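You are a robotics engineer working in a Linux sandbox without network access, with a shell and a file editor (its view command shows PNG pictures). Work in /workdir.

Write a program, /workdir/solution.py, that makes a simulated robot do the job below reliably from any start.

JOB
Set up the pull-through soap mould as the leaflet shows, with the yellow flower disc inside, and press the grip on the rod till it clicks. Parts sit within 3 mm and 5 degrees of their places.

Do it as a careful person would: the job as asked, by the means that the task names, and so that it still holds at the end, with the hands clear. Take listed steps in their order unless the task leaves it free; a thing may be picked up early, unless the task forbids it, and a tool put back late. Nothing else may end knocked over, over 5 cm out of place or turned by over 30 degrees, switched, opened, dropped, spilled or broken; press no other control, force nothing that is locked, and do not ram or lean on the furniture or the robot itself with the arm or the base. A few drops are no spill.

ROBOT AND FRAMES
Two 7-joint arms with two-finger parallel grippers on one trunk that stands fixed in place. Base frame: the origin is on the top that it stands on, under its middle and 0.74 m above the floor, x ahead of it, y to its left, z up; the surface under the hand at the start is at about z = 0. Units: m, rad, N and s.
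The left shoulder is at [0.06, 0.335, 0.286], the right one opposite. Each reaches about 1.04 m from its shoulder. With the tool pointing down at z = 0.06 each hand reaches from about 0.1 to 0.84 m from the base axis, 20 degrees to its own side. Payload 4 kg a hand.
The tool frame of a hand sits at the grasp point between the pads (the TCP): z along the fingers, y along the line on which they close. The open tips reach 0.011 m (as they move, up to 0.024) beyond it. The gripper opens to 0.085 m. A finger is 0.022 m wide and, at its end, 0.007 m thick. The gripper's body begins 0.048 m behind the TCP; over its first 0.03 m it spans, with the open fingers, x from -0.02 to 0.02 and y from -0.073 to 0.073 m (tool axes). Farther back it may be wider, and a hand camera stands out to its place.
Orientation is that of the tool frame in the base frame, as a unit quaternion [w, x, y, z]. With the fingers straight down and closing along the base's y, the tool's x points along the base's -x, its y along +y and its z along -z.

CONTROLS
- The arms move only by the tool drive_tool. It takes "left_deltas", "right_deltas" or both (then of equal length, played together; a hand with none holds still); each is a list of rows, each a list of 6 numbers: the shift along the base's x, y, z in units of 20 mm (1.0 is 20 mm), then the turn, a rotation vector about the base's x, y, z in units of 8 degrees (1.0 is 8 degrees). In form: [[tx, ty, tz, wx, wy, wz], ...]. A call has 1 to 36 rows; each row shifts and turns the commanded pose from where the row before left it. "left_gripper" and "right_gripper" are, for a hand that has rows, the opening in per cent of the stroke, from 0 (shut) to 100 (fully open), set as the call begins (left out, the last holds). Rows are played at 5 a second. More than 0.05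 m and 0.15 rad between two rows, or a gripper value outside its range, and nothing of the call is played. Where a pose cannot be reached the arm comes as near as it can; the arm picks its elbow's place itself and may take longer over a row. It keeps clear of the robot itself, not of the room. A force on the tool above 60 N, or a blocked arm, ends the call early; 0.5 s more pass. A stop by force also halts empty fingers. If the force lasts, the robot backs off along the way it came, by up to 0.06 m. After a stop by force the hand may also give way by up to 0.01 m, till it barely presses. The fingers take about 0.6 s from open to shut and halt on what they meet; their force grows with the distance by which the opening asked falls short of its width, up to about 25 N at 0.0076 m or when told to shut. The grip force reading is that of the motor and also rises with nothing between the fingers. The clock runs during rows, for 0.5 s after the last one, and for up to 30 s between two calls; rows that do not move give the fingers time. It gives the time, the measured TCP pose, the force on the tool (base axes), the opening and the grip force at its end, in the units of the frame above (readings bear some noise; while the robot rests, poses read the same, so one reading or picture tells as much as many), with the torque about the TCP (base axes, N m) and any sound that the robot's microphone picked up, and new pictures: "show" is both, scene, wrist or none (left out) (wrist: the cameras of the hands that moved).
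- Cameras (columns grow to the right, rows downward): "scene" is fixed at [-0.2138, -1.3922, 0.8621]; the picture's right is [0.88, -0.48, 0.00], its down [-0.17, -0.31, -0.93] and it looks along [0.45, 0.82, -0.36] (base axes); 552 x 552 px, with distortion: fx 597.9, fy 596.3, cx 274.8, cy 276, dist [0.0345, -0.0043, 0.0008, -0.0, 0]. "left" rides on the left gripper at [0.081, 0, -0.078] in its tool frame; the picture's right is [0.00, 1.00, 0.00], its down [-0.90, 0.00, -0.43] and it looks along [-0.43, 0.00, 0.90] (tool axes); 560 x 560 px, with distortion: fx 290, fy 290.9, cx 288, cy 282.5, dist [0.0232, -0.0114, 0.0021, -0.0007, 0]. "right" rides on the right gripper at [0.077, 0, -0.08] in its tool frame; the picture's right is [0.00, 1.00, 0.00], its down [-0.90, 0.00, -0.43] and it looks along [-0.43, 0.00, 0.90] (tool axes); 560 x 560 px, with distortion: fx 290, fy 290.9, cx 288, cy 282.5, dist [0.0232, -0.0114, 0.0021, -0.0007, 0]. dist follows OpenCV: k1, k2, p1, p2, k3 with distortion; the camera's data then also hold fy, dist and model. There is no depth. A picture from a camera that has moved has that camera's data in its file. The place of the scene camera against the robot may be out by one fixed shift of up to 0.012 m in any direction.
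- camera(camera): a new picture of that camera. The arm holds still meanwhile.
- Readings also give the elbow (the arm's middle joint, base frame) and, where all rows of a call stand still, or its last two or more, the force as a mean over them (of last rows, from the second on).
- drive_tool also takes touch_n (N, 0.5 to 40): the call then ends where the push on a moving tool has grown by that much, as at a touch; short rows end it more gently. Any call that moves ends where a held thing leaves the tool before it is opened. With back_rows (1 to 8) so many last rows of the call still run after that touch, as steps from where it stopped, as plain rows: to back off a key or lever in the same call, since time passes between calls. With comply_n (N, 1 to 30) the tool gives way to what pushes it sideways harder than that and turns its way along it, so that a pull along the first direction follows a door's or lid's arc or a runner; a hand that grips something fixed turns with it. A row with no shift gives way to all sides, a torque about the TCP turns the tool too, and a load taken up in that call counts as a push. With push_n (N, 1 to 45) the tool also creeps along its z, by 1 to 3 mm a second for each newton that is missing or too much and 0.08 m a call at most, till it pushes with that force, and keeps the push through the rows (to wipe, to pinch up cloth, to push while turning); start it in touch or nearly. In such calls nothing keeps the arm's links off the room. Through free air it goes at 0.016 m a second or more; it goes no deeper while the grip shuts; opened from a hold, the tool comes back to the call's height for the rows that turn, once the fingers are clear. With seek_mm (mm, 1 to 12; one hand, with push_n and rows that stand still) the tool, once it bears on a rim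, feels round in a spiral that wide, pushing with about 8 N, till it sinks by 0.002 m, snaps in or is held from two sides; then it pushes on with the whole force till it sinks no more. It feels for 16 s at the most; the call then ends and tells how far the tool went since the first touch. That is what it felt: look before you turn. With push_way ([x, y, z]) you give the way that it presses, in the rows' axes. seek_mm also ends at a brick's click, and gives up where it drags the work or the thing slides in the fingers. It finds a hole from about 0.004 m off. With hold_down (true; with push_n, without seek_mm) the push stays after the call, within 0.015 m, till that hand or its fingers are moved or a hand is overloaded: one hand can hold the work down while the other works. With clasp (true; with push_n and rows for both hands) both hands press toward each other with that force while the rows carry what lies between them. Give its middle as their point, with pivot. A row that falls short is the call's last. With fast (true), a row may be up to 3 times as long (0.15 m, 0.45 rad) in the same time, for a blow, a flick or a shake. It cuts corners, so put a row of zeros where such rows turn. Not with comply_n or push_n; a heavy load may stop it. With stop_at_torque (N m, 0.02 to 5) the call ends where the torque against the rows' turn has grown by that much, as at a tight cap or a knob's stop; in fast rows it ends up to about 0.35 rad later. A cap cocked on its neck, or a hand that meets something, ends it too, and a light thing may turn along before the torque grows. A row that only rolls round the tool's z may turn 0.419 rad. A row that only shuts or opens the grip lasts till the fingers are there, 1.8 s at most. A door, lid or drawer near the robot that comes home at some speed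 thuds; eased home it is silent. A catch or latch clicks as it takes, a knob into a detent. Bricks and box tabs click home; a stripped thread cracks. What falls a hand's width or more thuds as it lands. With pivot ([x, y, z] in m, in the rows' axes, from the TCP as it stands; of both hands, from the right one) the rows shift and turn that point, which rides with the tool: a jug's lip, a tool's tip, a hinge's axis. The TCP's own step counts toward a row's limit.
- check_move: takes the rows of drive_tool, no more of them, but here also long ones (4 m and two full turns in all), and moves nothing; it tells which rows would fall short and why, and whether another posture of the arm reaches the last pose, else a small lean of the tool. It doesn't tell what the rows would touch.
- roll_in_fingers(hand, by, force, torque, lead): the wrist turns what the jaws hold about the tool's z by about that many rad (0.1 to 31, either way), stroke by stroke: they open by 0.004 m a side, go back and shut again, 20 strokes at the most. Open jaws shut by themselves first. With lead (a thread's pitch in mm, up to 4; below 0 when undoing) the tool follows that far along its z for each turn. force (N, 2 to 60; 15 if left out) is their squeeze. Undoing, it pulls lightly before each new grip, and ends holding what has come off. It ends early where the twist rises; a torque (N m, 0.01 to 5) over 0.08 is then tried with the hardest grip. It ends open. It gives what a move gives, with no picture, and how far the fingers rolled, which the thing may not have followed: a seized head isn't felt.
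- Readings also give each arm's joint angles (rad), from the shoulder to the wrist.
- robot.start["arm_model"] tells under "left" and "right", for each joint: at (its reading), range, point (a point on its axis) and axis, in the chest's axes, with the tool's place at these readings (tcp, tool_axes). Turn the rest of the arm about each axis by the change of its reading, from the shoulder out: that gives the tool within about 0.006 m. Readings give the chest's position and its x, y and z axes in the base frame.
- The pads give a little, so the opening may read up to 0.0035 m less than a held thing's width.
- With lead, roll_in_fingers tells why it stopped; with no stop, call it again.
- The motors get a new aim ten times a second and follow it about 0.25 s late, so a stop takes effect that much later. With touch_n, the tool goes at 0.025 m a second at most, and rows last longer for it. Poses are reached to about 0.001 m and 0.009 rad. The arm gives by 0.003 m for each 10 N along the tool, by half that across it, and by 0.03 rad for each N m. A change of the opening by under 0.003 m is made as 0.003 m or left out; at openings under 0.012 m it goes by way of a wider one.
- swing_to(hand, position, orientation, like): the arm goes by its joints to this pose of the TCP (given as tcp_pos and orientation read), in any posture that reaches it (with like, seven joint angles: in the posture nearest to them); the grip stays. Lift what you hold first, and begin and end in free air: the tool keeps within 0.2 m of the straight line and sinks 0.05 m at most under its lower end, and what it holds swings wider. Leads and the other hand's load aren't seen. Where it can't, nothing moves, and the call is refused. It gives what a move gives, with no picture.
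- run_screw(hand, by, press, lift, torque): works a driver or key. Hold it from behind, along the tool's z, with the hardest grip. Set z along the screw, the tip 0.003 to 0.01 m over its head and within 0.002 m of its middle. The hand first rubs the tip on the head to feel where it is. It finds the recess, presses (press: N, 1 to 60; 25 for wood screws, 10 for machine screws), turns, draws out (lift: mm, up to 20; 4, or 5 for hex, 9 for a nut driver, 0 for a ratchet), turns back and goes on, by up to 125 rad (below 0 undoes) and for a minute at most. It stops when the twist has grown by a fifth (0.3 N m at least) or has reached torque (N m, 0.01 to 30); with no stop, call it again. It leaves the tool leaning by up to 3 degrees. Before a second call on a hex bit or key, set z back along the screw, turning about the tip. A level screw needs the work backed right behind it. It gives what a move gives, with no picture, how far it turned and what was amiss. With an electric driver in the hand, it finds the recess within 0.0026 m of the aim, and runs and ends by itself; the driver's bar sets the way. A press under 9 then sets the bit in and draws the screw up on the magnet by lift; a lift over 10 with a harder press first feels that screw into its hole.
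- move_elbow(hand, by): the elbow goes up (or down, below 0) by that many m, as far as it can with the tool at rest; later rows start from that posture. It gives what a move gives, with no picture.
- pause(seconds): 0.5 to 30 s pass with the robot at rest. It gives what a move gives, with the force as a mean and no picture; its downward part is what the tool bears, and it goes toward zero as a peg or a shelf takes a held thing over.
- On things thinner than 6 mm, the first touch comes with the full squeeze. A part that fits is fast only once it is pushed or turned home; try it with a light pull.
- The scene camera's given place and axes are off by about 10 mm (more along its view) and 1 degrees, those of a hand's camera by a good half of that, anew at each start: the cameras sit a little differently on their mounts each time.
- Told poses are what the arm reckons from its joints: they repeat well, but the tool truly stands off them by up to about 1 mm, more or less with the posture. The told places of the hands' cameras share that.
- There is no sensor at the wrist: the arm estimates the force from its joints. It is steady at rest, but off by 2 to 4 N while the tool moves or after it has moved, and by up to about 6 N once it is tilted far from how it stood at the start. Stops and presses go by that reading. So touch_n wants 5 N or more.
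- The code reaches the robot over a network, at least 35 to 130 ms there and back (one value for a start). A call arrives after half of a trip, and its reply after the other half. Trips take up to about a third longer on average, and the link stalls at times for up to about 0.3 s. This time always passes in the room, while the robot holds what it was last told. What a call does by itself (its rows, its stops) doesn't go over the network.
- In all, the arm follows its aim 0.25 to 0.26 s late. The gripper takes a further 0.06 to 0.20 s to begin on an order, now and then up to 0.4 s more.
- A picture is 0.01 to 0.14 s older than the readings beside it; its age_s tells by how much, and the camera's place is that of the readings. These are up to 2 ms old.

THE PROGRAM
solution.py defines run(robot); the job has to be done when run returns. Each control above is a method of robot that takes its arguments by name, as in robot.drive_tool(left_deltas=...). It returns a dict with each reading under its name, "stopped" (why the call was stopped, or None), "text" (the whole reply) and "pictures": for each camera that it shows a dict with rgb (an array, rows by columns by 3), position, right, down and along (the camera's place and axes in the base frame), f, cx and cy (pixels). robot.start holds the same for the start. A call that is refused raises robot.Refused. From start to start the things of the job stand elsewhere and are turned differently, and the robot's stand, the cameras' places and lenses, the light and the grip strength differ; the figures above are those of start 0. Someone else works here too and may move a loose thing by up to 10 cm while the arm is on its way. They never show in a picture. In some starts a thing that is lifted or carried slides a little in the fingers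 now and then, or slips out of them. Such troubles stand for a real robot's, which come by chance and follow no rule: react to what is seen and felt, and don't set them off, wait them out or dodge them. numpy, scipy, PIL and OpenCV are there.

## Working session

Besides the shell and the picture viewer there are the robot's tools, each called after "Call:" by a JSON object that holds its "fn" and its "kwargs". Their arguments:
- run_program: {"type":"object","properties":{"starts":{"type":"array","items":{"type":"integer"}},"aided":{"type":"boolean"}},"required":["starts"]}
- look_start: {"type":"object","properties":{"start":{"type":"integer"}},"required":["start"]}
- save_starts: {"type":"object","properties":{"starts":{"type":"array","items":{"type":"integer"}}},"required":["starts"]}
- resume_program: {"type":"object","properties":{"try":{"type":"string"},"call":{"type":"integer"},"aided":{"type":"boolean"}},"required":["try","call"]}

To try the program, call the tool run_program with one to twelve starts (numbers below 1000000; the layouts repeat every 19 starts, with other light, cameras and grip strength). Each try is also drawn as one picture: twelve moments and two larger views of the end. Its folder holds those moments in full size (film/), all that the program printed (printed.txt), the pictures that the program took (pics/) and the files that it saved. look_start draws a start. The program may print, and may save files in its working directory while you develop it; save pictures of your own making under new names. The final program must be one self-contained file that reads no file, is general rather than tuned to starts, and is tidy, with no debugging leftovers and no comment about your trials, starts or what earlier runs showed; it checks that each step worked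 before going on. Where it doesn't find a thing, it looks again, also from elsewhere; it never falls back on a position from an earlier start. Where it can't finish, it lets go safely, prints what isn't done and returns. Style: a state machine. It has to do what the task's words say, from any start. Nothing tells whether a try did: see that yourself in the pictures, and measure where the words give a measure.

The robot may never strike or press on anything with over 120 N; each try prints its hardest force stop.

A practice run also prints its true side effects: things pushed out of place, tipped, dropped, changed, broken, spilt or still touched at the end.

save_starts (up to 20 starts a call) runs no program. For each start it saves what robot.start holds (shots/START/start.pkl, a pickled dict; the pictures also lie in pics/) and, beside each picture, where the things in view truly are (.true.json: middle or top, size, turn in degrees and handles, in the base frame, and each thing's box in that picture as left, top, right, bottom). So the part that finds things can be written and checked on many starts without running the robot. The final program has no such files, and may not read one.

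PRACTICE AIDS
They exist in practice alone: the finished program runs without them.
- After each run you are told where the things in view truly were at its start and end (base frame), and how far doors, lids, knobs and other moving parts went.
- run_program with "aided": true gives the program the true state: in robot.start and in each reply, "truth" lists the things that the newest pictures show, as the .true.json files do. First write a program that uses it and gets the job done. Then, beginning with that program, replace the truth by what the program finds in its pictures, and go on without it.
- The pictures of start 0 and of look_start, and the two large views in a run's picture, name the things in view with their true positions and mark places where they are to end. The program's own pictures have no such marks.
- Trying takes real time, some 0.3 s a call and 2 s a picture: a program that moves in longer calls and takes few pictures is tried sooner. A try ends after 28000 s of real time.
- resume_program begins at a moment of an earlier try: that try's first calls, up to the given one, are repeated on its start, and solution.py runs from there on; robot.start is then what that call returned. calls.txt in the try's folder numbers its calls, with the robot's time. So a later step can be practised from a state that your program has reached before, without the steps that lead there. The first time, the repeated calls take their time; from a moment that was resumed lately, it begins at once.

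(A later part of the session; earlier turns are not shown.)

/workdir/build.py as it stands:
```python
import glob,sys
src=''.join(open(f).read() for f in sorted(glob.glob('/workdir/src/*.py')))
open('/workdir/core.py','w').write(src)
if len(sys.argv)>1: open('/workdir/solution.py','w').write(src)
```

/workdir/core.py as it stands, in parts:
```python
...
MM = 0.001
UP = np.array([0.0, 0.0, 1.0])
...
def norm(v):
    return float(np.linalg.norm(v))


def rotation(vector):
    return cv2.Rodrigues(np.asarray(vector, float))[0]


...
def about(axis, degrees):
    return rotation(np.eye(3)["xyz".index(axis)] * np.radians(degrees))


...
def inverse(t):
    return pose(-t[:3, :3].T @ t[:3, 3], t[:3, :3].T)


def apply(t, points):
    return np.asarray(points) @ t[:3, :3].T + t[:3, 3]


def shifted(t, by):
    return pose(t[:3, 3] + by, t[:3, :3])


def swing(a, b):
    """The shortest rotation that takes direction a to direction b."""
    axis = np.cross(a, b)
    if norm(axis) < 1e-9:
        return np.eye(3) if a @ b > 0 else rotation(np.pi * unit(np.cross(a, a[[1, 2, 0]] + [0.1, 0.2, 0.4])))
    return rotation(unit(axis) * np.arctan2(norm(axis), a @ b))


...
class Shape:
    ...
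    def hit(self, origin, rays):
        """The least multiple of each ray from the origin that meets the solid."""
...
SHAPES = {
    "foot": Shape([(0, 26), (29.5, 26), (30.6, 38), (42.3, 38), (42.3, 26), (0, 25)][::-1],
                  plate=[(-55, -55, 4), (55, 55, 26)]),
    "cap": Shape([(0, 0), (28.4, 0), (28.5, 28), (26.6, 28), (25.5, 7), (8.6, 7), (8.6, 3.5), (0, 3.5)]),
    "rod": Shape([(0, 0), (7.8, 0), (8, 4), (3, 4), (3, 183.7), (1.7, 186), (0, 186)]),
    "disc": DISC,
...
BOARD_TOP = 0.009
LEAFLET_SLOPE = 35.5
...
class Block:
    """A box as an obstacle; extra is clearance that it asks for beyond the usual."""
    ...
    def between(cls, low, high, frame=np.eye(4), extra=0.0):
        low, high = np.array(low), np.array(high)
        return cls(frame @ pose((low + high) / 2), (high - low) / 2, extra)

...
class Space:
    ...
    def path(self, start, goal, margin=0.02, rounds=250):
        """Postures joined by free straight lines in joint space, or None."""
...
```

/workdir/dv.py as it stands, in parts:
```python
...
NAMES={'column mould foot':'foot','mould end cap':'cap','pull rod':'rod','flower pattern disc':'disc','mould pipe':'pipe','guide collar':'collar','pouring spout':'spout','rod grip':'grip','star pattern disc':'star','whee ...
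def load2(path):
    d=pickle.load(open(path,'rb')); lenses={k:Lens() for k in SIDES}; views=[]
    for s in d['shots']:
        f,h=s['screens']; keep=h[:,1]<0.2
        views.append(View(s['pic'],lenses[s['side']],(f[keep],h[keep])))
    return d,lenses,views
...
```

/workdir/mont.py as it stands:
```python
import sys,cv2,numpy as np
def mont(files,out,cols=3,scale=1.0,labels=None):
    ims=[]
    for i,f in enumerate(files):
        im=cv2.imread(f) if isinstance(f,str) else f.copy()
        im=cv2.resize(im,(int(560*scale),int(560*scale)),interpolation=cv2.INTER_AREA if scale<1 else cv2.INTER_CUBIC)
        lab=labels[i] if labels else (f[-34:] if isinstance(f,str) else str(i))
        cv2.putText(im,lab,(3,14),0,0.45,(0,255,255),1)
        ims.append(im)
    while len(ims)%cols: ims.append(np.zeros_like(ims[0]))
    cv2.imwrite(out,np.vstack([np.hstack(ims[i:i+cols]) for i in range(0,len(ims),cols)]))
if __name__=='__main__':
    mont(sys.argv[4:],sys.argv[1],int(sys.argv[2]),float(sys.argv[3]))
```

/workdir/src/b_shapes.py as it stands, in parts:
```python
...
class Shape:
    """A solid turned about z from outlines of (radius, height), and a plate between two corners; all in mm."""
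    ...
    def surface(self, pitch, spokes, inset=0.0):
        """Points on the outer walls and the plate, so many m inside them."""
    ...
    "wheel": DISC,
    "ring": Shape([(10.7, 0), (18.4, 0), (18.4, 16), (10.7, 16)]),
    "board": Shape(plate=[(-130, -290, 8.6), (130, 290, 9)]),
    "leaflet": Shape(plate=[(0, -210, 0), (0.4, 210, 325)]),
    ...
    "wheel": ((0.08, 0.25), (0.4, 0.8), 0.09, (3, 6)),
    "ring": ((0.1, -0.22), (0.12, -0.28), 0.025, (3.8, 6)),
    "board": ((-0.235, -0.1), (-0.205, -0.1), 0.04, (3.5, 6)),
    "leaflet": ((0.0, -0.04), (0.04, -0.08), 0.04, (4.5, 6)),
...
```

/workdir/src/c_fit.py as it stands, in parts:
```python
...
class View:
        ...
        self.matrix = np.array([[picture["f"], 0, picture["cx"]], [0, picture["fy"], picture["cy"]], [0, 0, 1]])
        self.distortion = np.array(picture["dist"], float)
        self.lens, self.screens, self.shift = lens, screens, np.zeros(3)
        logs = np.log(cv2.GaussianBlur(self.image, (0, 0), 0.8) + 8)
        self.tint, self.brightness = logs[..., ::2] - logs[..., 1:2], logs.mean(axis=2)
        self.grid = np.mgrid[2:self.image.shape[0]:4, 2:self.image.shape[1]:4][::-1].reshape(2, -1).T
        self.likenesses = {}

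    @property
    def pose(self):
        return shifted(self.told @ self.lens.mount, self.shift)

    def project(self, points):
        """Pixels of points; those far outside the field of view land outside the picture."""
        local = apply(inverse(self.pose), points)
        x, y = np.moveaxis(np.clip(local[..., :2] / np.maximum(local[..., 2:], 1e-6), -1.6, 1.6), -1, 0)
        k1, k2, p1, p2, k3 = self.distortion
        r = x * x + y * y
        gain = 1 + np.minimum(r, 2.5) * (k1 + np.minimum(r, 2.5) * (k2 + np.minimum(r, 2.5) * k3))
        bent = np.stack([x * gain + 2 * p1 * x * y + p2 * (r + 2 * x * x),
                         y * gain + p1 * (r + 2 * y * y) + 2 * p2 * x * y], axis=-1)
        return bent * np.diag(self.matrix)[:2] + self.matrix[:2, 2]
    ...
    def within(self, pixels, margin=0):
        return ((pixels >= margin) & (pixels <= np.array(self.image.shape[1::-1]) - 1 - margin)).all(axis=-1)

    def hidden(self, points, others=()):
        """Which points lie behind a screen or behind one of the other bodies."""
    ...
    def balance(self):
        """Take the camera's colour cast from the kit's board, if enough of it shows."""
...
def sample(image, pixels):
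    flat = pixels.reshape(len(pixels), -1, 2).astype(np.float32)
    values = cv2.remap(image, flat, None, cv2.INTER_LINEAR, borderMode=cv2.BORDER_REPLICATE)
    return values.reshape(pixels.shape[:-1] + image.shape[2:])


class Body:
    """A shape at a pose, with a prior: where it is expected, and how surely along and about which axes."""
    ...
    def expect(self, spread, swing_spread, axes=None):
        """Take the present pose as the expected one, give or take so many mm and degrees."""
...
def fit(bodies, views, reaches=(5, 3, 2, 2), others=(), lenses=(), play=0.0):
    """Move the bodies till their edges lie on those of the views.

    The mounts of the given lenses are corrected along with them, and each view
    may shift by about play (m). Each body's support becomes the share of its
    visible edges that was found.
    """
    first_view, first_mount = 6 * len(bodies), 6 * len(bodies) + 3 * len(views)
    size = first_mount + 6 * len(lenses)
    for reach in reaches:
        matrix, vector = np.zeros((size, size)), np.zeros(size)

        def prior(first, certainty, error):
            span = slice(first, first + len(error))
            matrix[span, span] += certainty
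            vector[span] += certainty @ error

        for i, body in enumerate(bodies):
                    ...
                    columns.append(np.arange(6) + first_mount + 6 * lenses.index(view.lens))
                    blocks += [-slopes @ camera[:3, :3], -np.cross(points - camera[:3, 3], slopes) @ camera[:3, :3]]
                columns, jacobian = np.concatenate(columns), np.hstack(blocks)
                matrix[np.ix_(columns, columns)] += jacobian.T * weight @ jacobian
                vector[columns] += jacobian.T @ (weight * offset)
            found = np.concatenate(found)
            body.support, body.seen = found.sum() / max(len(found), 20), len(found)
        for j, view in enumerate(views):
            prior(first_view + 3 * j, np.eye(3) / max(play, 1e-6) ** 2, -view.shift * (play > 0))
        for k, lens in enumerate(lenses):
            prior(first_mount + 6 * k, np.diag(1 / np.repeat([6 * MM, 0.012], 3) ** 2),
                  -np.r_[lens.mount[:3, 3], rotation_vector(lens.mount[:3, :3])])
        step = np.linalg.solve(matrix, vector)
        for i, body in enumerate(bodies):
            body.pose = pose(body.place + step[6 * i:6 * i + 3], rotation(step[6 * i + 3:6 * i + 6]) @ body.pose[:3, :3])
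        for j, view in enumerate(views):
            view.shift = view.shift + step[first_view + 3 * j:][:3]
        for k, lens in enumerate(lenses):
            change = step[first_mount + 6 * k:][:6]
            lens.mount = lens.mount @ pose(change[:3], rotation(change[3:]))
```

View /workdir/v/a.png

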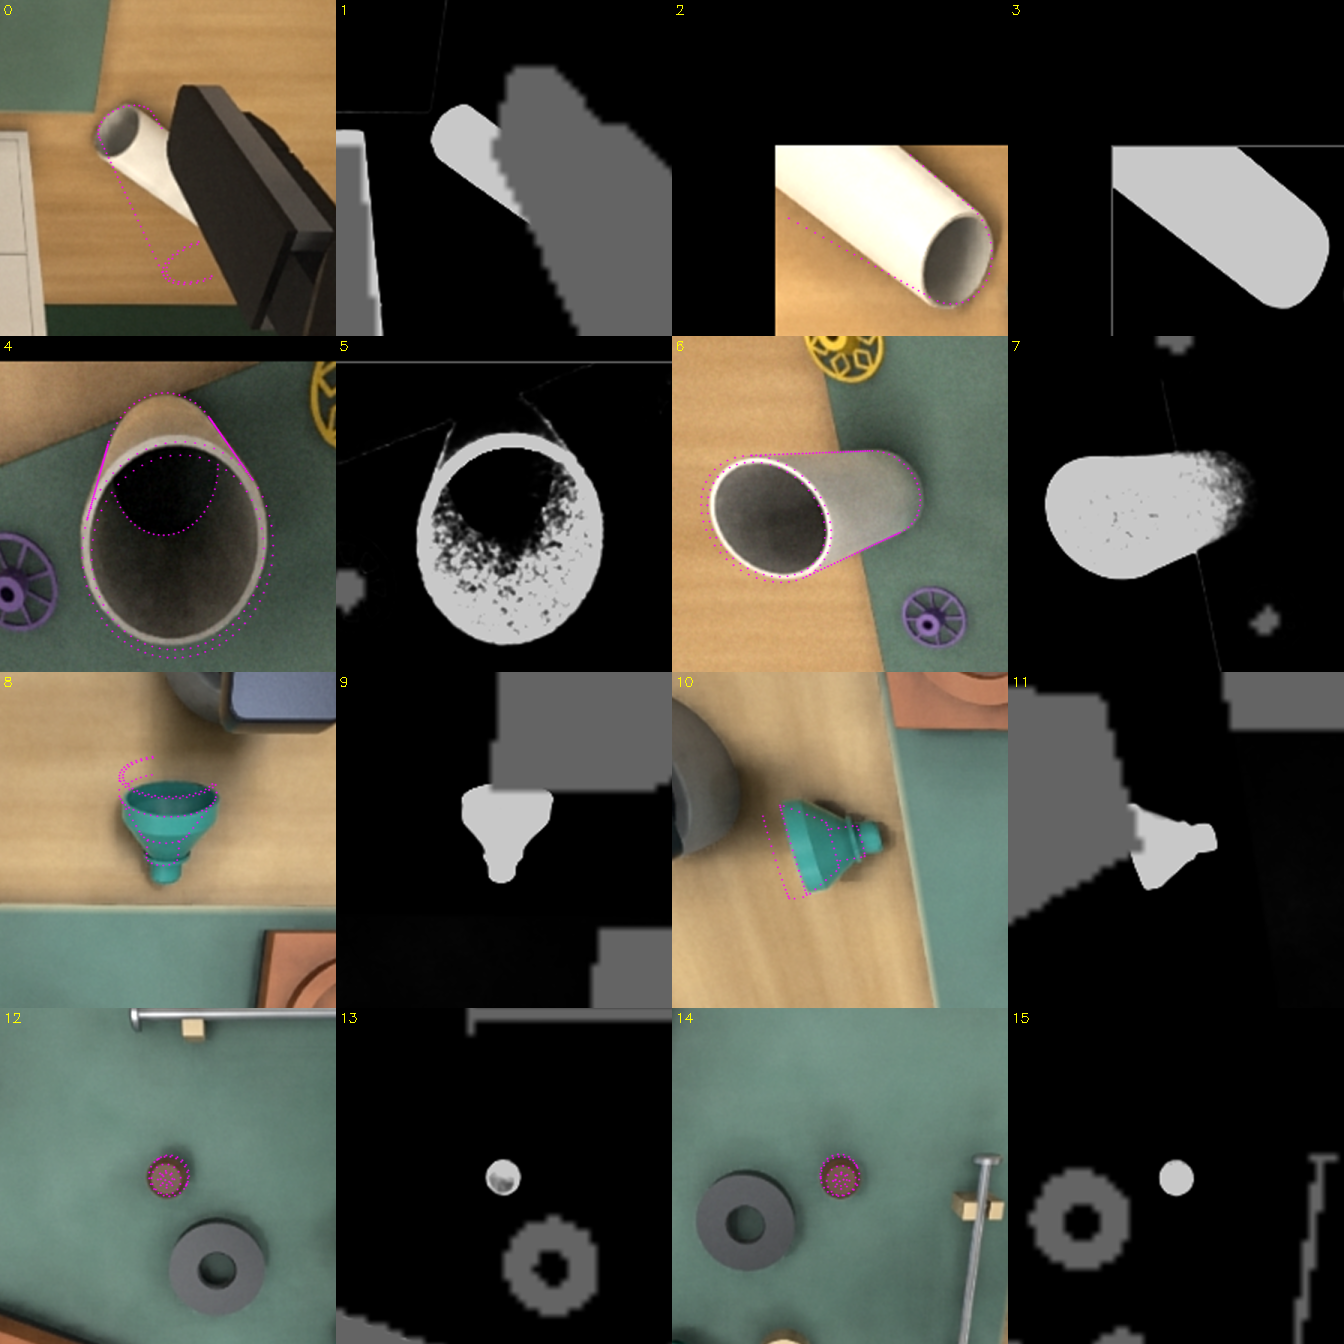

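```bash
cd /workdir; cat > src/d_find.py <<'E'


# ----------------------------------------------------------------------------
# Finding things
# ----------------------------------------------------------------------------

BENCH = ((0.04, -0.44), (0.66, 0.68))
FOUND = 0.33
# The tilts, in degrees, at which each thing can come to rest.
RESTS = {"cap": (0, 90, 180), "rod": (90,), "disc": (0, 20, 135, 180), "pipe": (0, 90), "collar": (0, 20, 90, 180),
         "spout": (0, 63, 180), "grip": (0, 82, 180)}


class Outline:
    """Tells how much of a thing's colour its outline takes in, less the other colours, at poses near a first one."""

    def __init__(self, body, views, votes, margin):
        self.shape, self.sights = body.shape, []
        for view, image in zip(views, votes):
            eye = view.pose[:3, 3]
            scale = view.matrix[0, 0] / norm(body.middle - eye)
            pixels = view.project(apply(body.pose, body.shape.skin))
            low = np.maximum(pixels.min(axis=0) - margin * scale, 0)
            high = np.minimum(pixels.max(axis=0) + margin * scale, image.shape[::-1])
            if (high - low).min() > 5:
                step = np.sqrt((high - low).prod() / (5000 if body.name in ("rod", "board", "leaflet") else 700))
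                grid = np.mgrid[low[0]:high[0]:step, low[1]:high[1]:step].reshape(2, -1).T
                weights = sample(image, grid[:, None])[:, 0] * (step / scale) ** 2
                if weights.any():
                    self.sights.append((eye, view.rays(grid[weights != 0]), weights[weights != 0]))

    def area(self, where):
        return sum(weights[np.isfinite(self.shape.hit(apply(inverse(where), eye), rays @ where[:3, :3]))].sum()
                   for eye, rays, weights in self.sights)

    def settle(self, body, step):
        """Slide and turn the body to the best pose, by first steps of so many m; gives the area."""
        middle, first = body.middle, body.pose
        arm = max(body.shape.radius, body.shape.height / 2)
        count = 2 if body.shape.plate is None and not round(body.tilt) % 180 else 3

        def placed(x):
            turn = rotation(UP * x[2:].sum() / arm)
            return pose(middle + [*x[:2], 0], turn) @ shifted(first, -middle)

        best = minimize(lambda x: -self.area(placed(x)), np.zeros(count), method="Nelder-Mead", options={
            "initial_simplex": step * np.eye(count + 1, count, -1), "xatol": step / 8, "fatol": np.inf, "maxfev": 60})
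        body.pose = placed(best.x)
        return -best.fun


def find_sheet(name, views):
    """The board or the leaflet, or None."""
    slope = about("y", LEAFLET_SLOPE * (name == "leaflet"))
    body = Body(name, pose((0.4, 0.1, 0), slope))
    outline = Outline(body, views, [view.votes(name) for view in views], 1.0)
    body.pose = max((pose(p, slope) for p in np.mgrid[0.2:0.7:0.1, -0.2:0.5:0.1, 0:1].reshape(3, -1).T), key=outline.area)
    if max(outline.settle(body, step) for step in (0.04, 0.01)) < 0.02:
        return None
    fit([body.expect((30, 30, 0.1), (0.01, 0.01, 5))], views, (12, 6, 3), play=0.008)
    return body


def attitudes(name):
    """The ways in which a thing may stand or lie, in groups that look alike."""
    if name == "foot":
        return [[about("z", yaw) for yaw in range(0, 90, 10)]]
    step = {"rod": 5, "pipe": 12}.get(name, 30)
    return [[about("z", yaw) @ about("y", tilt) for yaw in range(0, 360 if tilt % 180 else 1, step)]
            for tilt in RESTS.get(name, (0,))]


def guesses(name, views, votes, area, levels):
    """A few poses for each way of resting on the given levels at which the thing's colour fills its shape."""
    shape, thin = SHAPES[name], name == "rod"
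    pitch = 0.003 if thin else 0.005
    grid = np.mgrid[area[0][0]:area[1][0]:pitch, area[0][1]:area[1][1]:pitch, 0:1].reshape(3, -1).T
    points = np.unique((shape.surface(0.012, 6, 0.003) - UP * shape.height / 2).round(3), axis=0)
    narrow, wide = ([cv2.dilate(image, np.ones((size, size))) for image in votes] for size in (3, 5 if thin else 15))

    def tally(images, places):
        chunks = np.array_split(places, len(places) // 30000 + 1)
        return np.concatenate([sum(sample(image, view.project(chunk)).mean(axis=1) for image, view in zip(images, views))
                               for chunk in chunks])

    found = []
    for group in attitudes(name):
        resting = -((shape.skin - UP * shape.height / 2) @ group[0].T)[:, 2].min() + 0.004 * (name == "foot")
        middles = np.vstack([grid + UP * (resting + level) for level in levels])
        strength = tally(wide, middles[:, None])
        likely = np.argsort(-strength)[:900 if len(group) < 40 else 500]
        middles = middles[likely[strength[likely] > 0]]
        if not len(middles):
            continue
        scores = np.array([tally(narrow, middles[:, None] + points @ axes.T) for axes in group])
        for _ in range(4 if thin else 2):
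            turn, place = np.unravel_index(scores.argmax(), scores.shape)
            if scores[turn, place] < -0.4 * len(views):
                break
            found.append(Body(name, pose(middles[place] - group[turn][:, 2] * shape.height / 2, group[turn])))
            near = np.linalg.norm(middles - middles[place], axis=1) < max(0.02, shape.height / 4)
            alike = np.array([axes[:, 2] @ group[turn][:, 2] > 0.5 for axes in group])
            scores[np.ix_(alike, near)] = -np.inf
    return found


def best_views(body, views, count):
    """The views that show most of the body."""
    points = apply(body.pose, body.shape.skin[::5])

    def merit(view):
        shown = view.within(view.project(points), 5) & ~view.hidden(points)
        return shown.mean() / norm(view.pose[:3, 3] - body.middle) ** 0.5

    return sorted(views, key=merit, reverse=True)[:count]


def sketches(name, views, others=(), area=BENCH, levels=(0, BOARD_TOP)):
    """The likeliest poses of a thing by its colour and outline alone, best first."""
    votes = [view.votes(name, others) for view in views]
    bodies = guesses(name, views, votes, area, levels + (0.027,) * (name == "rod"))
    areas = [Outline(body, views, votes, 0.012).settle(body, 0.003 if name == "rod" else 0.006) for body in bodies]
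    return [bodies[i] for i in np.argsort(areas)[::-1][:4] if areas[i] >= max(areas) - 0.4 * abs(max(areas))]


def find(name, views, others=(), **where):
    """The thing as the views show it, or None."""
    trials = sketches(name, views, others, **where)
    if not trials:
        return None
    views = best_views(trials[0], views, 4)
    for body in trials:
        fit([body.expect((12, 12, 8), (15, 15, 15))], views, (7, 5, 3, 2, 2), others, play=MM)
    best = max(trials, key=lambda body: body.evidence * (1.3 if body.tilt < 30 else 1))
    return best if best.support > FOUND else None
E
python3 - <<'E'
p='/workdir/src/c_fit.py'; s=open(p).read()
s=s.replace('''    size = first_mount + 6 * len(lenses)
''','''    size = first_mount + 6 * len(lenses)
''')
s=s.replace('''            prior(first_view + 3 * j, np.eye(3) / max(play, 1e-6) ** 2, -view.shift * (play > 0))''','''            prior(first_view + 3 * j, np.eye(3) / max(play, 1e-6) ** 2, -view.shift)''')
s=s.replace('''            lens.mount = lens.mount @ pose(change[:3], rotation(change[3:]))
''','''            lens.mount = lens.mount @ pose(change[:3], rotation(change[3:]))
    for view in views:
        view.shift = np.zeros(3)
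''')
open(p,'w').write(s)
E
python3 build.py
cat > t9.py <<'E'
from dv import *
import glob,sys,time
def level(b):
    for z in (0,BOARD_TOP):
        if b.tilt<1.5 and abs(b.place[2]-z)<0.004 and b.name!='foot':
            p=b.pose; b.pose=pose([*b.place[:2],z],swing(b.axis,UP)@p[:3,:3]); b.expect((30,30,.15),(.2,.2,30)); b.pose=p; return b
    return b.expect((30,30,30),(30,30,30))
def one(path):
    t0=time.time(); d,lenses,views=load2(path); out=[path[9:16]]
    T={NAMES[t['name']]:t for t in d['truth']}
    for v in views[:2]: v.balance()
    B={}
    board,leaflet=(find_sheet(n,views[:2]) for n in('board','leaflet'))
    sv=views[2:]; L=list(lenses.values())
    for n in('foot','cap','star','wheel'):
        g=sketches(n,sv,[leaflet],levels=(BOARD_TOP,))
        g=[b for b in g if b.tilt<1]
        if g: B[n]=g[0].expect((15,15,3),(3,3,10))
    fit(list(B.values()),views,(15,12,8,5,4,3),lenses=L,play=MM)
    t1=time.time()
    for n in('foot','cap','spout','disc','star','wheel','pipe','collar','grip','rod'):
        b=find(n,sv,[leaflet]+[x for m,x in B.items() if m!=n])
        if b: B[n]=level(b)
        else: B.pop(n,None); out.append('MISSING '+n)
    t2=time.time()
    fit(list(B.values()),views,(5,4,3,2,2),[leaflet],lenses=L,play=MM)
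    E=[]
    for n,b in B.items():
        if n in T:
            e=(b.middle-T[n]['centre'])*1000; dt=min(abs(b.tilt-T[n]['tilt']),abs(180-b.tilt-T[n]['tilt']) if n=='pipe' else 999); E.append(e)
            out.append('%s %.1f/%.1f/%.2f'%(n[:2],norm(e),dt,b.support)+(' <<<<' if norm(e)>2.5 or dt>2.5 else ''))
    out.append('bias %s t %.0f %.0f %.0f'%(np.median(E,axis=0).round(1),t1-t0,t2-t1,time.time()-t2))
    B['board']=board; B['leaflet']=leaflet
    return ' '.join(out),dict(path=path,lenses=lenses,poses={n:b.pose for n,b in B.items()})
if __name__=='__main__':
    from multiprocessing import Pool
    files=sorted(glob.glob('runs/01[34]_*/data.pkl'),key=lambda f:int(f.split('start')[1].split('/')[0]))
    if len(sys.argv)>1: files=[files[int(i)] for i in sys.argv[1:]]
    R=[]
    for o,r in Pool(2).imap(one,files): print(o,flush=True); R.append(r)
    if len(sys.argv)==1: pickle.dump(R,open('refs.pkl','wb'))
E
export OMP_NUM_THREADS=1 OPENBLAS_NUM_THREADS=1; time python3 t9.py
```

```text
start38 fo 1.5/0.2/0.72 ca 0.4/0.1/0.61 st 1.1/0.0/0.48 wh 1.9/0.0/0.55 sp 1.4/0.0/0.56 di 1.8/0.2/0.45 pi 1.6/0.1/0.63 co 1.6/0.0/0.49 gr 0.6/0.0/0.55 ro 0.8/0.4/0.45 bias [-0.5  0.1 -0.5] t 4 12 1
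start39 fo 1.9/0.5/0.73 ca 0.3/0.2/0.66 st 0.8/0.0/0.52 wh 1.6/0.0/0.56 sp 2.4/0.5/0.61 di 14.4/179.8/0.43 <<<< pi 1.8/0.2/0.67 co 0.7/0.0/0.59 gr 0.7/0.0/0.58 ro 1.0/0.1/0.41 bias [ 0.2  0.  -0.5] t 4 12 1
start40 fo 0.7/0.3/0.75 ca 0.8/0.2/0.70 st 0.9/0.0/0.54 wh 2.0/0.0/0.58 sp 1.1/0.0/0.57 di 1.7/0.0/0.45 pi 2.4/0.2/0.69 co 1.5/0.0/0.58 gr 2.1/0.0/0.60 ro 1.2/0.5/0.49 bias [ 0.3  0.5 -0.5] t 4 12 1
start41 fo 1.6/0.2/0.74 ca 0.3/0.0/0.69 st 1.0/0.0/0.55 wh 2.1/0.0/0.59 sp 2.7/0.1/0.60 <<<< di 2.2/0.0/0.48 pi 179.1/0.4/0.45 <<<< co 2.8/0.0/0.64 <<<< gr 1.1/0.0/0.59 ro 1.7/0.6/0.46 bias [-0.8 -1.  -0.5] t 4 12 1
start42 fo 1.0/0.1/0.75 ca 0.3/0.1/0.73 st 1.1/0.0/0.57 wh 2.0/0.0/0.60 sp 2.0/1.1/0.60 di 1.7/0.0/0.47 pi 1.9/0.1/0.63 co 1.4/0.0/0.64 gr 0.7/0.0/0.62 ro 1.1/0.1/0.48 bias [-0.4  0.2 -0.5] t 4 11 1
start43 fo 0.7/0.1/0.74 ca 1.0/0.1/0.72 st 0.9/0.0/0.57 wh 1.9/0.0/0.61 sp 1.6/0.0/0.66 di 2.4/0.0/0.51 pi 1.8/0.0/0.69 co 1.0/0.0/0.61 gr 1.4/0.1/0.62 ro 1.6/0.2/0.46 bias [ 0.5  0.1 -0.5] t 4 11 1
start44 fo 0.6/0.1/0.75 ca 1.2/0.1/0.70 st 1.1/0.0/0.56 wh 2.0/0.0/0.61 sp 1.9/0.0/0.66 di 1.5/0.0/0.49 pi 1.4/0.1/0.68 co 1.4/0.0/0.60 gr 1.1/0.0/0.57 ro 1.1/0.1/0.44 bias [-0.1  0.5 -0.5] t 3 11 1
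start45 fo 1.1/0.2/0.77 ca 1.2/0.1/0.70 st 1.7/0.0/0.56 wh 2.9/0.0/0.60 <<<< sp 1.3/0.0/0.62 di 2.3/0.0/0.45 pi 2.8/0.1/0.69 <<<< co 1.2/0.0/0.55 gr 0.7/0.0/0.59 ro 0.7/0.2/0.45 bias [ 0.4  0.9 -0.5] t 4 11 1
start46 fo 1.1/0.2/0.75 ca 0.9/0.1/0.72 st 0.6/0.0/0.58 wh 1.2/0.0/0.62 sp 1.3/0.0/0.61 di 1.4/0.4/0.53 pi 242.2/0.1/0.47 <<<< co 2.2/0.0/0.64 gr 1.4/0.4/0.59 ro 2.0/0.2/0.42 bias [ 0.4 -0.3 -0.5] t 3 10 1
start47 fo 1.2/0.1/0.76 ca 0.4/0.0/0.68 st 0.6/0.0/0.54 wh 0.8/0.0/0.56 sp 1.7/0.0/0.68 di 1.4/0.0/0.47 pi 1.2/0.1/0.69 co 1.5/0.0/0.58 gr 0.7/0.0/0.60 ro 1.8/0.5/0.47 bias [-0.2 -0.3 -0.5] t 3 11 1
start48 fo 0.9/0.1/0.78 ca 1.5/0.1/0.70 st 0.9/0.0/0.55 wh 1.7/0.0/0.60 sp 0.7/0.0/0.61 di 3.0/0.0/0.50 <<<< pi 2.2/0.1/0.70 co 0.6/0.1/0.63 gr 1.4/0.0/0.57 ro 1.1/0.0/0.42 bias [ 0.3  0.6 -0.5] t 3 10 1
start49 fo 1.5/0.1/0.74 ca 1.4/0.0/0.61 st 2.0/0.0/0.51 wh 2.5/0.0/0.53 sp 2.3/0.1/0.66 di 2.3/0.1/0.46 pi 2.3/0.0/0.66 co 2.3/0.1/0.62 gr 1.3/0.0/0.57 ro 1.3/0.3/0.41 bias [-0.5  1.3 -0.5] t 3 10 1
start50 fo 0.8/0.3/0.70 ca 0.5/0.2/0.66 st 0.7/0.0/0.50 wh 1.4/0.0/0.52 sp 1.2/0.1/0.68 di 14.0/178.3/0.40 <<<< pi 1.2/0.1/0.57 co 0.9/0.0/0.64 gr 0.7/0.0/0.54 ro 0.9/0.0/0.44 bias [-0.2  0.2 -0.5] t 3 11 1
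start51 fo 1.1/0.4/0.72 ca 1.4/0.1/0.71 st 0.6/0.0/0.55 wh 1.0/0.0/0.59 sp 1.9/0.0/0.62 di 1.3/0.0/0.49 pi 1.6/0.1/0.63 co 1.0/0.0/0.66 gr 0.9/0.0/0.60 ro 1.8/0.4/0.42 bias [ 0.5 -0.2 -0.5] t 3 10 1
start52 fo 1.1/0.1/0.76 ca 0.7/0.0/0.68 st 0.9/0.0/0.52 wh 0.6/0.0/0.60 sp 2.5/0.0/0.58 di 1.9/8.8/0.40 <<<< pi 0.4/0.2/0.65 co 1.8/0.0/0.48 gr 1.4/0.4/0.58 ro 2.0/0.7/0.41 bias [ 0.4 -0.7 -0.5] t 3 10 1
start53 fo 1.0/0.1/0.75 ca 2.1/0.1/0.70 st 1.4/0.0/0.55 wh 2.9/0.0/0.61 <<<< sp 1.8/0.1/0.66 di 2.9/0.5/0.50 <<<< pi 495.5/0.2/0.43 <<<< co 1.1/0.1/0.61 gr 1.1/0.0/0.59 ro 1.5/0.8/0.43 bias [ 0.1  0.9 -0.5] t 3 11 1
start54 fo 0.7/0.1/0.74 ca 1.2/0.1/0.60 st 1.0/0.0/0.49 wh 2.7/0.0/0.44 <<<< sp 0.7/0.1/0.56 di 1.2/0.0/0.43 pi 293.4/89.6/0.46 <<<< co 0.8/0.0/0.55 gr 1.2/0.0/0.55 ro 0.6/0.1/0.38 bias [ 0.4  0.4 -0.5] t 3 11 1
start55 fo 0.9/0.1/0.75 ca 1.0/0.2/0.71 st 1.4/0.0/0.55 wh 2.5/0.0/0.58 <<<< sp 2.7/0.7/0.62 <<<< di 2.5/0.2/0.51 pi 1.9/0.1/0.65 co 0.8/0.0/0.60 gr 1.3/0.2/0.63 ro 1.4/0.2/0.50 bias [ 0.2  0.6 -0.5] t 3 10 1
start56 fo 1.6/0.1/0.75 ca 0.9/0.1/0.71 st 1.5/0.0/0.56 wh 2.3/0.0/0.59 sp 1.2/0.1/0.70 di 1.3/0.0/0.47 pi 2.2/0.1/0.67 co 1.6/0.0/0.63 gr 0.9/0.0/0.59 ro 0.3/0.0/0.43 bias [-0.5  0.6 -0.5] t 3 10 1
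real	2m31.163s
user	4m35.241s
sys	0m12.252s
```

```bash
cd /workdir; python3 - <<'E'
p='/workdir/src/d_find.py'; s=open(p).read()
s=s.replace('''    return [bodies[i] for i in np.argsort(areas)[::-1][:4] if areas[i] >= max(areas) - 0.4 * abs(max(areas))]''','''    return [bodies[i] for i in np.argsort(areas)[::-1][:6] if areas[i] >= min(max(areas) / 2, max(areas) - 0.001)]''')
s=s.replace('''    trials = sketches(name, views, others, **where)
    if not trials:
        return None
    views = best_views(trials[0], views, 4)
    for body in trials:
        fit([body.expect((12, 12, 8), (15, 15, 15))], views, (7, 5, 3, 2, 2), others, play=MM)
    best = max(trials, key=lambda body: body.evidence * (1.3 if body.tilt < 30 else 1))
    return best if best.support > FOUND else None
''','''    trials = sketches(name, views, others, **where)
    for body in trials:
        fit([body.expect((12, 12, 5), (15, 15, 15))], best_views(body, views, 4), (7, 5, 3, 2, 2), others, play=MM)
    return max((body for body in trials if body.support > FOUND and body.lowest > -0.003), default=None,
               key=lambda body: body.evidence * (1.3 if body.tilt < 30 else 1))
''')
open(p,'w').write(s)
p='/workdir/src/c_fit.py'; s=open(p).read()
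s=s.replace('''    @property
    def evidence(self):''','''    @property
    def lowest(self):
        return apply(self.pose, self.shape.skin)[:, 2].min()

    @property
    def evidence(self):''')
open(p,'w').write(s)
p='/workdir/src/b_shapes.py'; s=open(p).read()
s=s.replace('''    "ring": Shape([(10.7, 0), (18.4, 0), (18.4, 16), (10.7, 16)]),\n''','').replace('''    "ring": ((0.1, -0.22), (0.12, -0.28), 0.025, (3.8, 6)),\n''','')
open(p,'w').write(s)
p='t9.py'; s=open(p).read()
s=s.replace("    sv=views[2:];","""    blk=Block.between((-0.008,-0.222,-0.005),(0.2,0.222,0.34),leaflet.pose)
    for v in views: v.screens=(np.vstack([v.screens[0],blk.frame[None]]),np.vstack([v.screens[1],blk.half]))
    sv=views[2:];""").replace("[leaflet]+","").replace("[leaflet]","()")
open(p,'w').write(s)
E
python3 build.py
export OMP_NUM_THREADS=1 OPENBLAS_NUM_THREADS=1; time python3 t9.py | sed -e 's/\([a-z][a-z]\) \([012]\.[0-9]\)\/\([01]\.[0-9]\)\/0\.[4-9][0-9]\( <<<<\)\?//g'
```

```text
start38           bias [-0.5  0.1 -0.5] t 3 10 1
start39           bias [ 0.2  0.1 -0.5] t 3 11 1
start40           bias [ 0.3  0.5 -0.6] t 3 11 1
start41 MISSING pipe          bias [-0.9 -0.7 -0.5] t 3 11 1
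start42           bias [-0.4  0.2 -0.5] t 3 11 1
start43           bias [ 0.5  0.1 -0.5] t 3 10 1
start44           bias [-0.1  0.5 -0.5] t 3 11 1
start45           bias [ 0.4  0.9 -0.5] t 3 11 1
start46 MISSING pipe          bias [ 0.1 -0.3 -0.5] t 3 10 1
start47           bias [-0.2 -0.3 -0.5] t 3 11 1
start48      di 3.0/0.0/0.50 <<<<     bias [ 0.3  0.6 -0.5] t 3 10 1
start49           bias [-0.5  1.3 -0.5] t 3 10 1
start50           bias [-0.2  0.2 -0.5] t 3 10 1
start51           bias [ 0.5 -0.2 -0.5] t 3 10 1
start52           bias [ 0.4 -0.7 -0.5] t 3 10 1
start53 MISSING pipe          bias [ 0.   0.9 -0.5] t 3 10 1
start54          ro 0.4/0.1/0.39 bias [ 0.4  0.6 -0.5] t 3 11 1
start55           bias [ 0.2  0.5 -0.5] t 3 10 1
start56           bias [-0.5  0.6 -0.5] t 3 10 1
real	2m24.499s
user	4m22.342s
sys	0m11.772s
```

```bash
cd /workdir; python3 - <<'E'
from dv import *
import glob
files=sorted(glob.glob('runs/01[34]_*/data.pkl'),key=lambda f:int(f.split('start')[1].split('/')[0]))
for i,f in enumerate(files):
    d=pickle.load(open(f,'rb')); T={NAMES[t['name']]:t for t in d['truth']}
    print(i,' '.join('%s(%.0f,%.0f,%.0f%s)'%(n[:2],*(np.array(T[n]['centre'])*1000),' t%d y%d'%(T[n]['tilt'],T[n]['yaw']) if T[n]['tilt'] and n!='rod' else '') for n in ('board','foot','cap','disc','pipe','collar','spout','grip')),'lf %.0f,%.0f'%(T['leaflet']['centre'][0]*1000-94,T['leaflet']['centre'][1]*1000))
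E
```

```text
0 bo(330,85,18) fo(231,78,28) ca(393,75,23) di(428,384,15 t19 y-42) pi(202,250,69) co(230,-53,18) sp(334,-60,33) gr(440,140,22) lf 483,46
1 bo(282,137,18) fo(170,-73,27 t2 y91) ca(357,213,23) di(282,321,18) pi(382,419,69) co(210,27,18) sp(302,-174,19 t63 y50) gr(361,118,22) lf 436,135
2 bo(323,175,18) fo(263,176,28) ca(416,171,23) di(219,302,18) pi(382,462,69) co(207,-50,18) sp(202,72,33) gr(429,264,22) lf 490,163
3 bo(329,63,18) fo(269,63,28) ca(357,163,23) di(306,-53,18) pi(505,412,25 t90 y-38) co(353,-179,18) sp(203,-122,33) gr(414,49,22) lf 486,85
4 bo(280,85,18) fo(220,85,28) ca(347,55,23) di(203,262,18) pi(370,347,69) co(292,-95,18) sp(112,-38,18 t64 y-63) gr(349,132,22) lf 430,81
5 bo(330,85,18) fo(270,85,28) ca(360,-50,23) di(428,364,18) pi(353,307,69) co(203,-21,18) sp(362,-158,33) gr(448,107,22) lf 484,84
6 bo(329,71,18) fo(269,71,28) ca(401,208,23) di(200,282,18) pi(371,313,69) co(224,-34,18) sp(356,-158,33) gr(354,-17,22) lf 486,85
7 bo(330,135,18) fo(270,135,28) ca(378,182,23) di(219,281,18) pi(361,371,69) co(201,18,18) sp(312,-132,33) gr(371,99,22) lf 486,135
8 bo(325,114,18) fo(211,61,27 t3 y-102) ca(389,265,23) di(191,285,17 t25 y-115) pi(477,485,25 t90 y-24) co(356,-157,18) sp(206,-66,33) gr(397,126,22) lf 479,120
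9 bo(325,78,18) fo(233,85,28) ca(410,218,23) di(333,-63,18) pi(364,339,69) co(202,-63,18) sp(366,-201,33) gr(366,57,22) lf 487,67
10 bo(325,73,18) fo(320,70,28) ca(373,189,23) di(438,333,18) pi(342,358,69) co(189,36,16 t16 y-64) sp(209,-99,33) gr(355,-128,22) lf 486,85
11 bo(330,85,18) fo(312,65,28) ca(394,240,23) di(465,353,16 t22 y150) pi(358,330,69) co(259,-62,18) sp(345,-156,33) gr(352,171,22) lf 488,63
12 bo(280,85,18) fo(145,81,26 t7 y155) ca(371,126,23) di(258,253,18) pi(161,288,69) co(240,-40,18) sp(186,-134,33) gr(295,-13,22) lf 436,85
13 bo(330,134,18) fo(216,118,27 t2 y1) ca(371,85,23) di(442,411,18) pi(359,402,69) co(260,1,18) sp(322,-149,33) gr(358,161,22) lf 486,135
14 bo(322,171,18) fo(323,167,28) ca(378,314,23) di(234,344,18) pi(362,440,69) co(199,-3,18) sp(273,-86,33) gr(432,172,22) lf 486,170
15 bo(272,135,18) fo(212,136,28) ca(352,267,23) di(139,318,16 t21 y-93) pi(453,474,25 t90 y-41) co(202,-20,18) sp(243,-120,33) gr(315,117,22) lf 441,118
16 bo(305,165,18) fo(301,151,28) ca(403,298,23) di(191,297,18) pi(348,418,69) co(256,43,18) sp(197,-67,33) gr(413,185,22) lf 479,159
17 bo(334,84,18) fo(274,83,28) ca(418,169,23) di(197,288,16 t23 y65) pi(413,331,69) co(222,-105,18) sp(374,-237,18 t64 y14) gr(439,71,22) lf 486,85
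18 bo(330,185,18) fo(208,189,26 t3 y-89) ca(411,256,23) di(276,71,18) pi(366,471,69) co(276,-101,18) sp(370,-42,33) gr(364,148,22) lf 484,174
```

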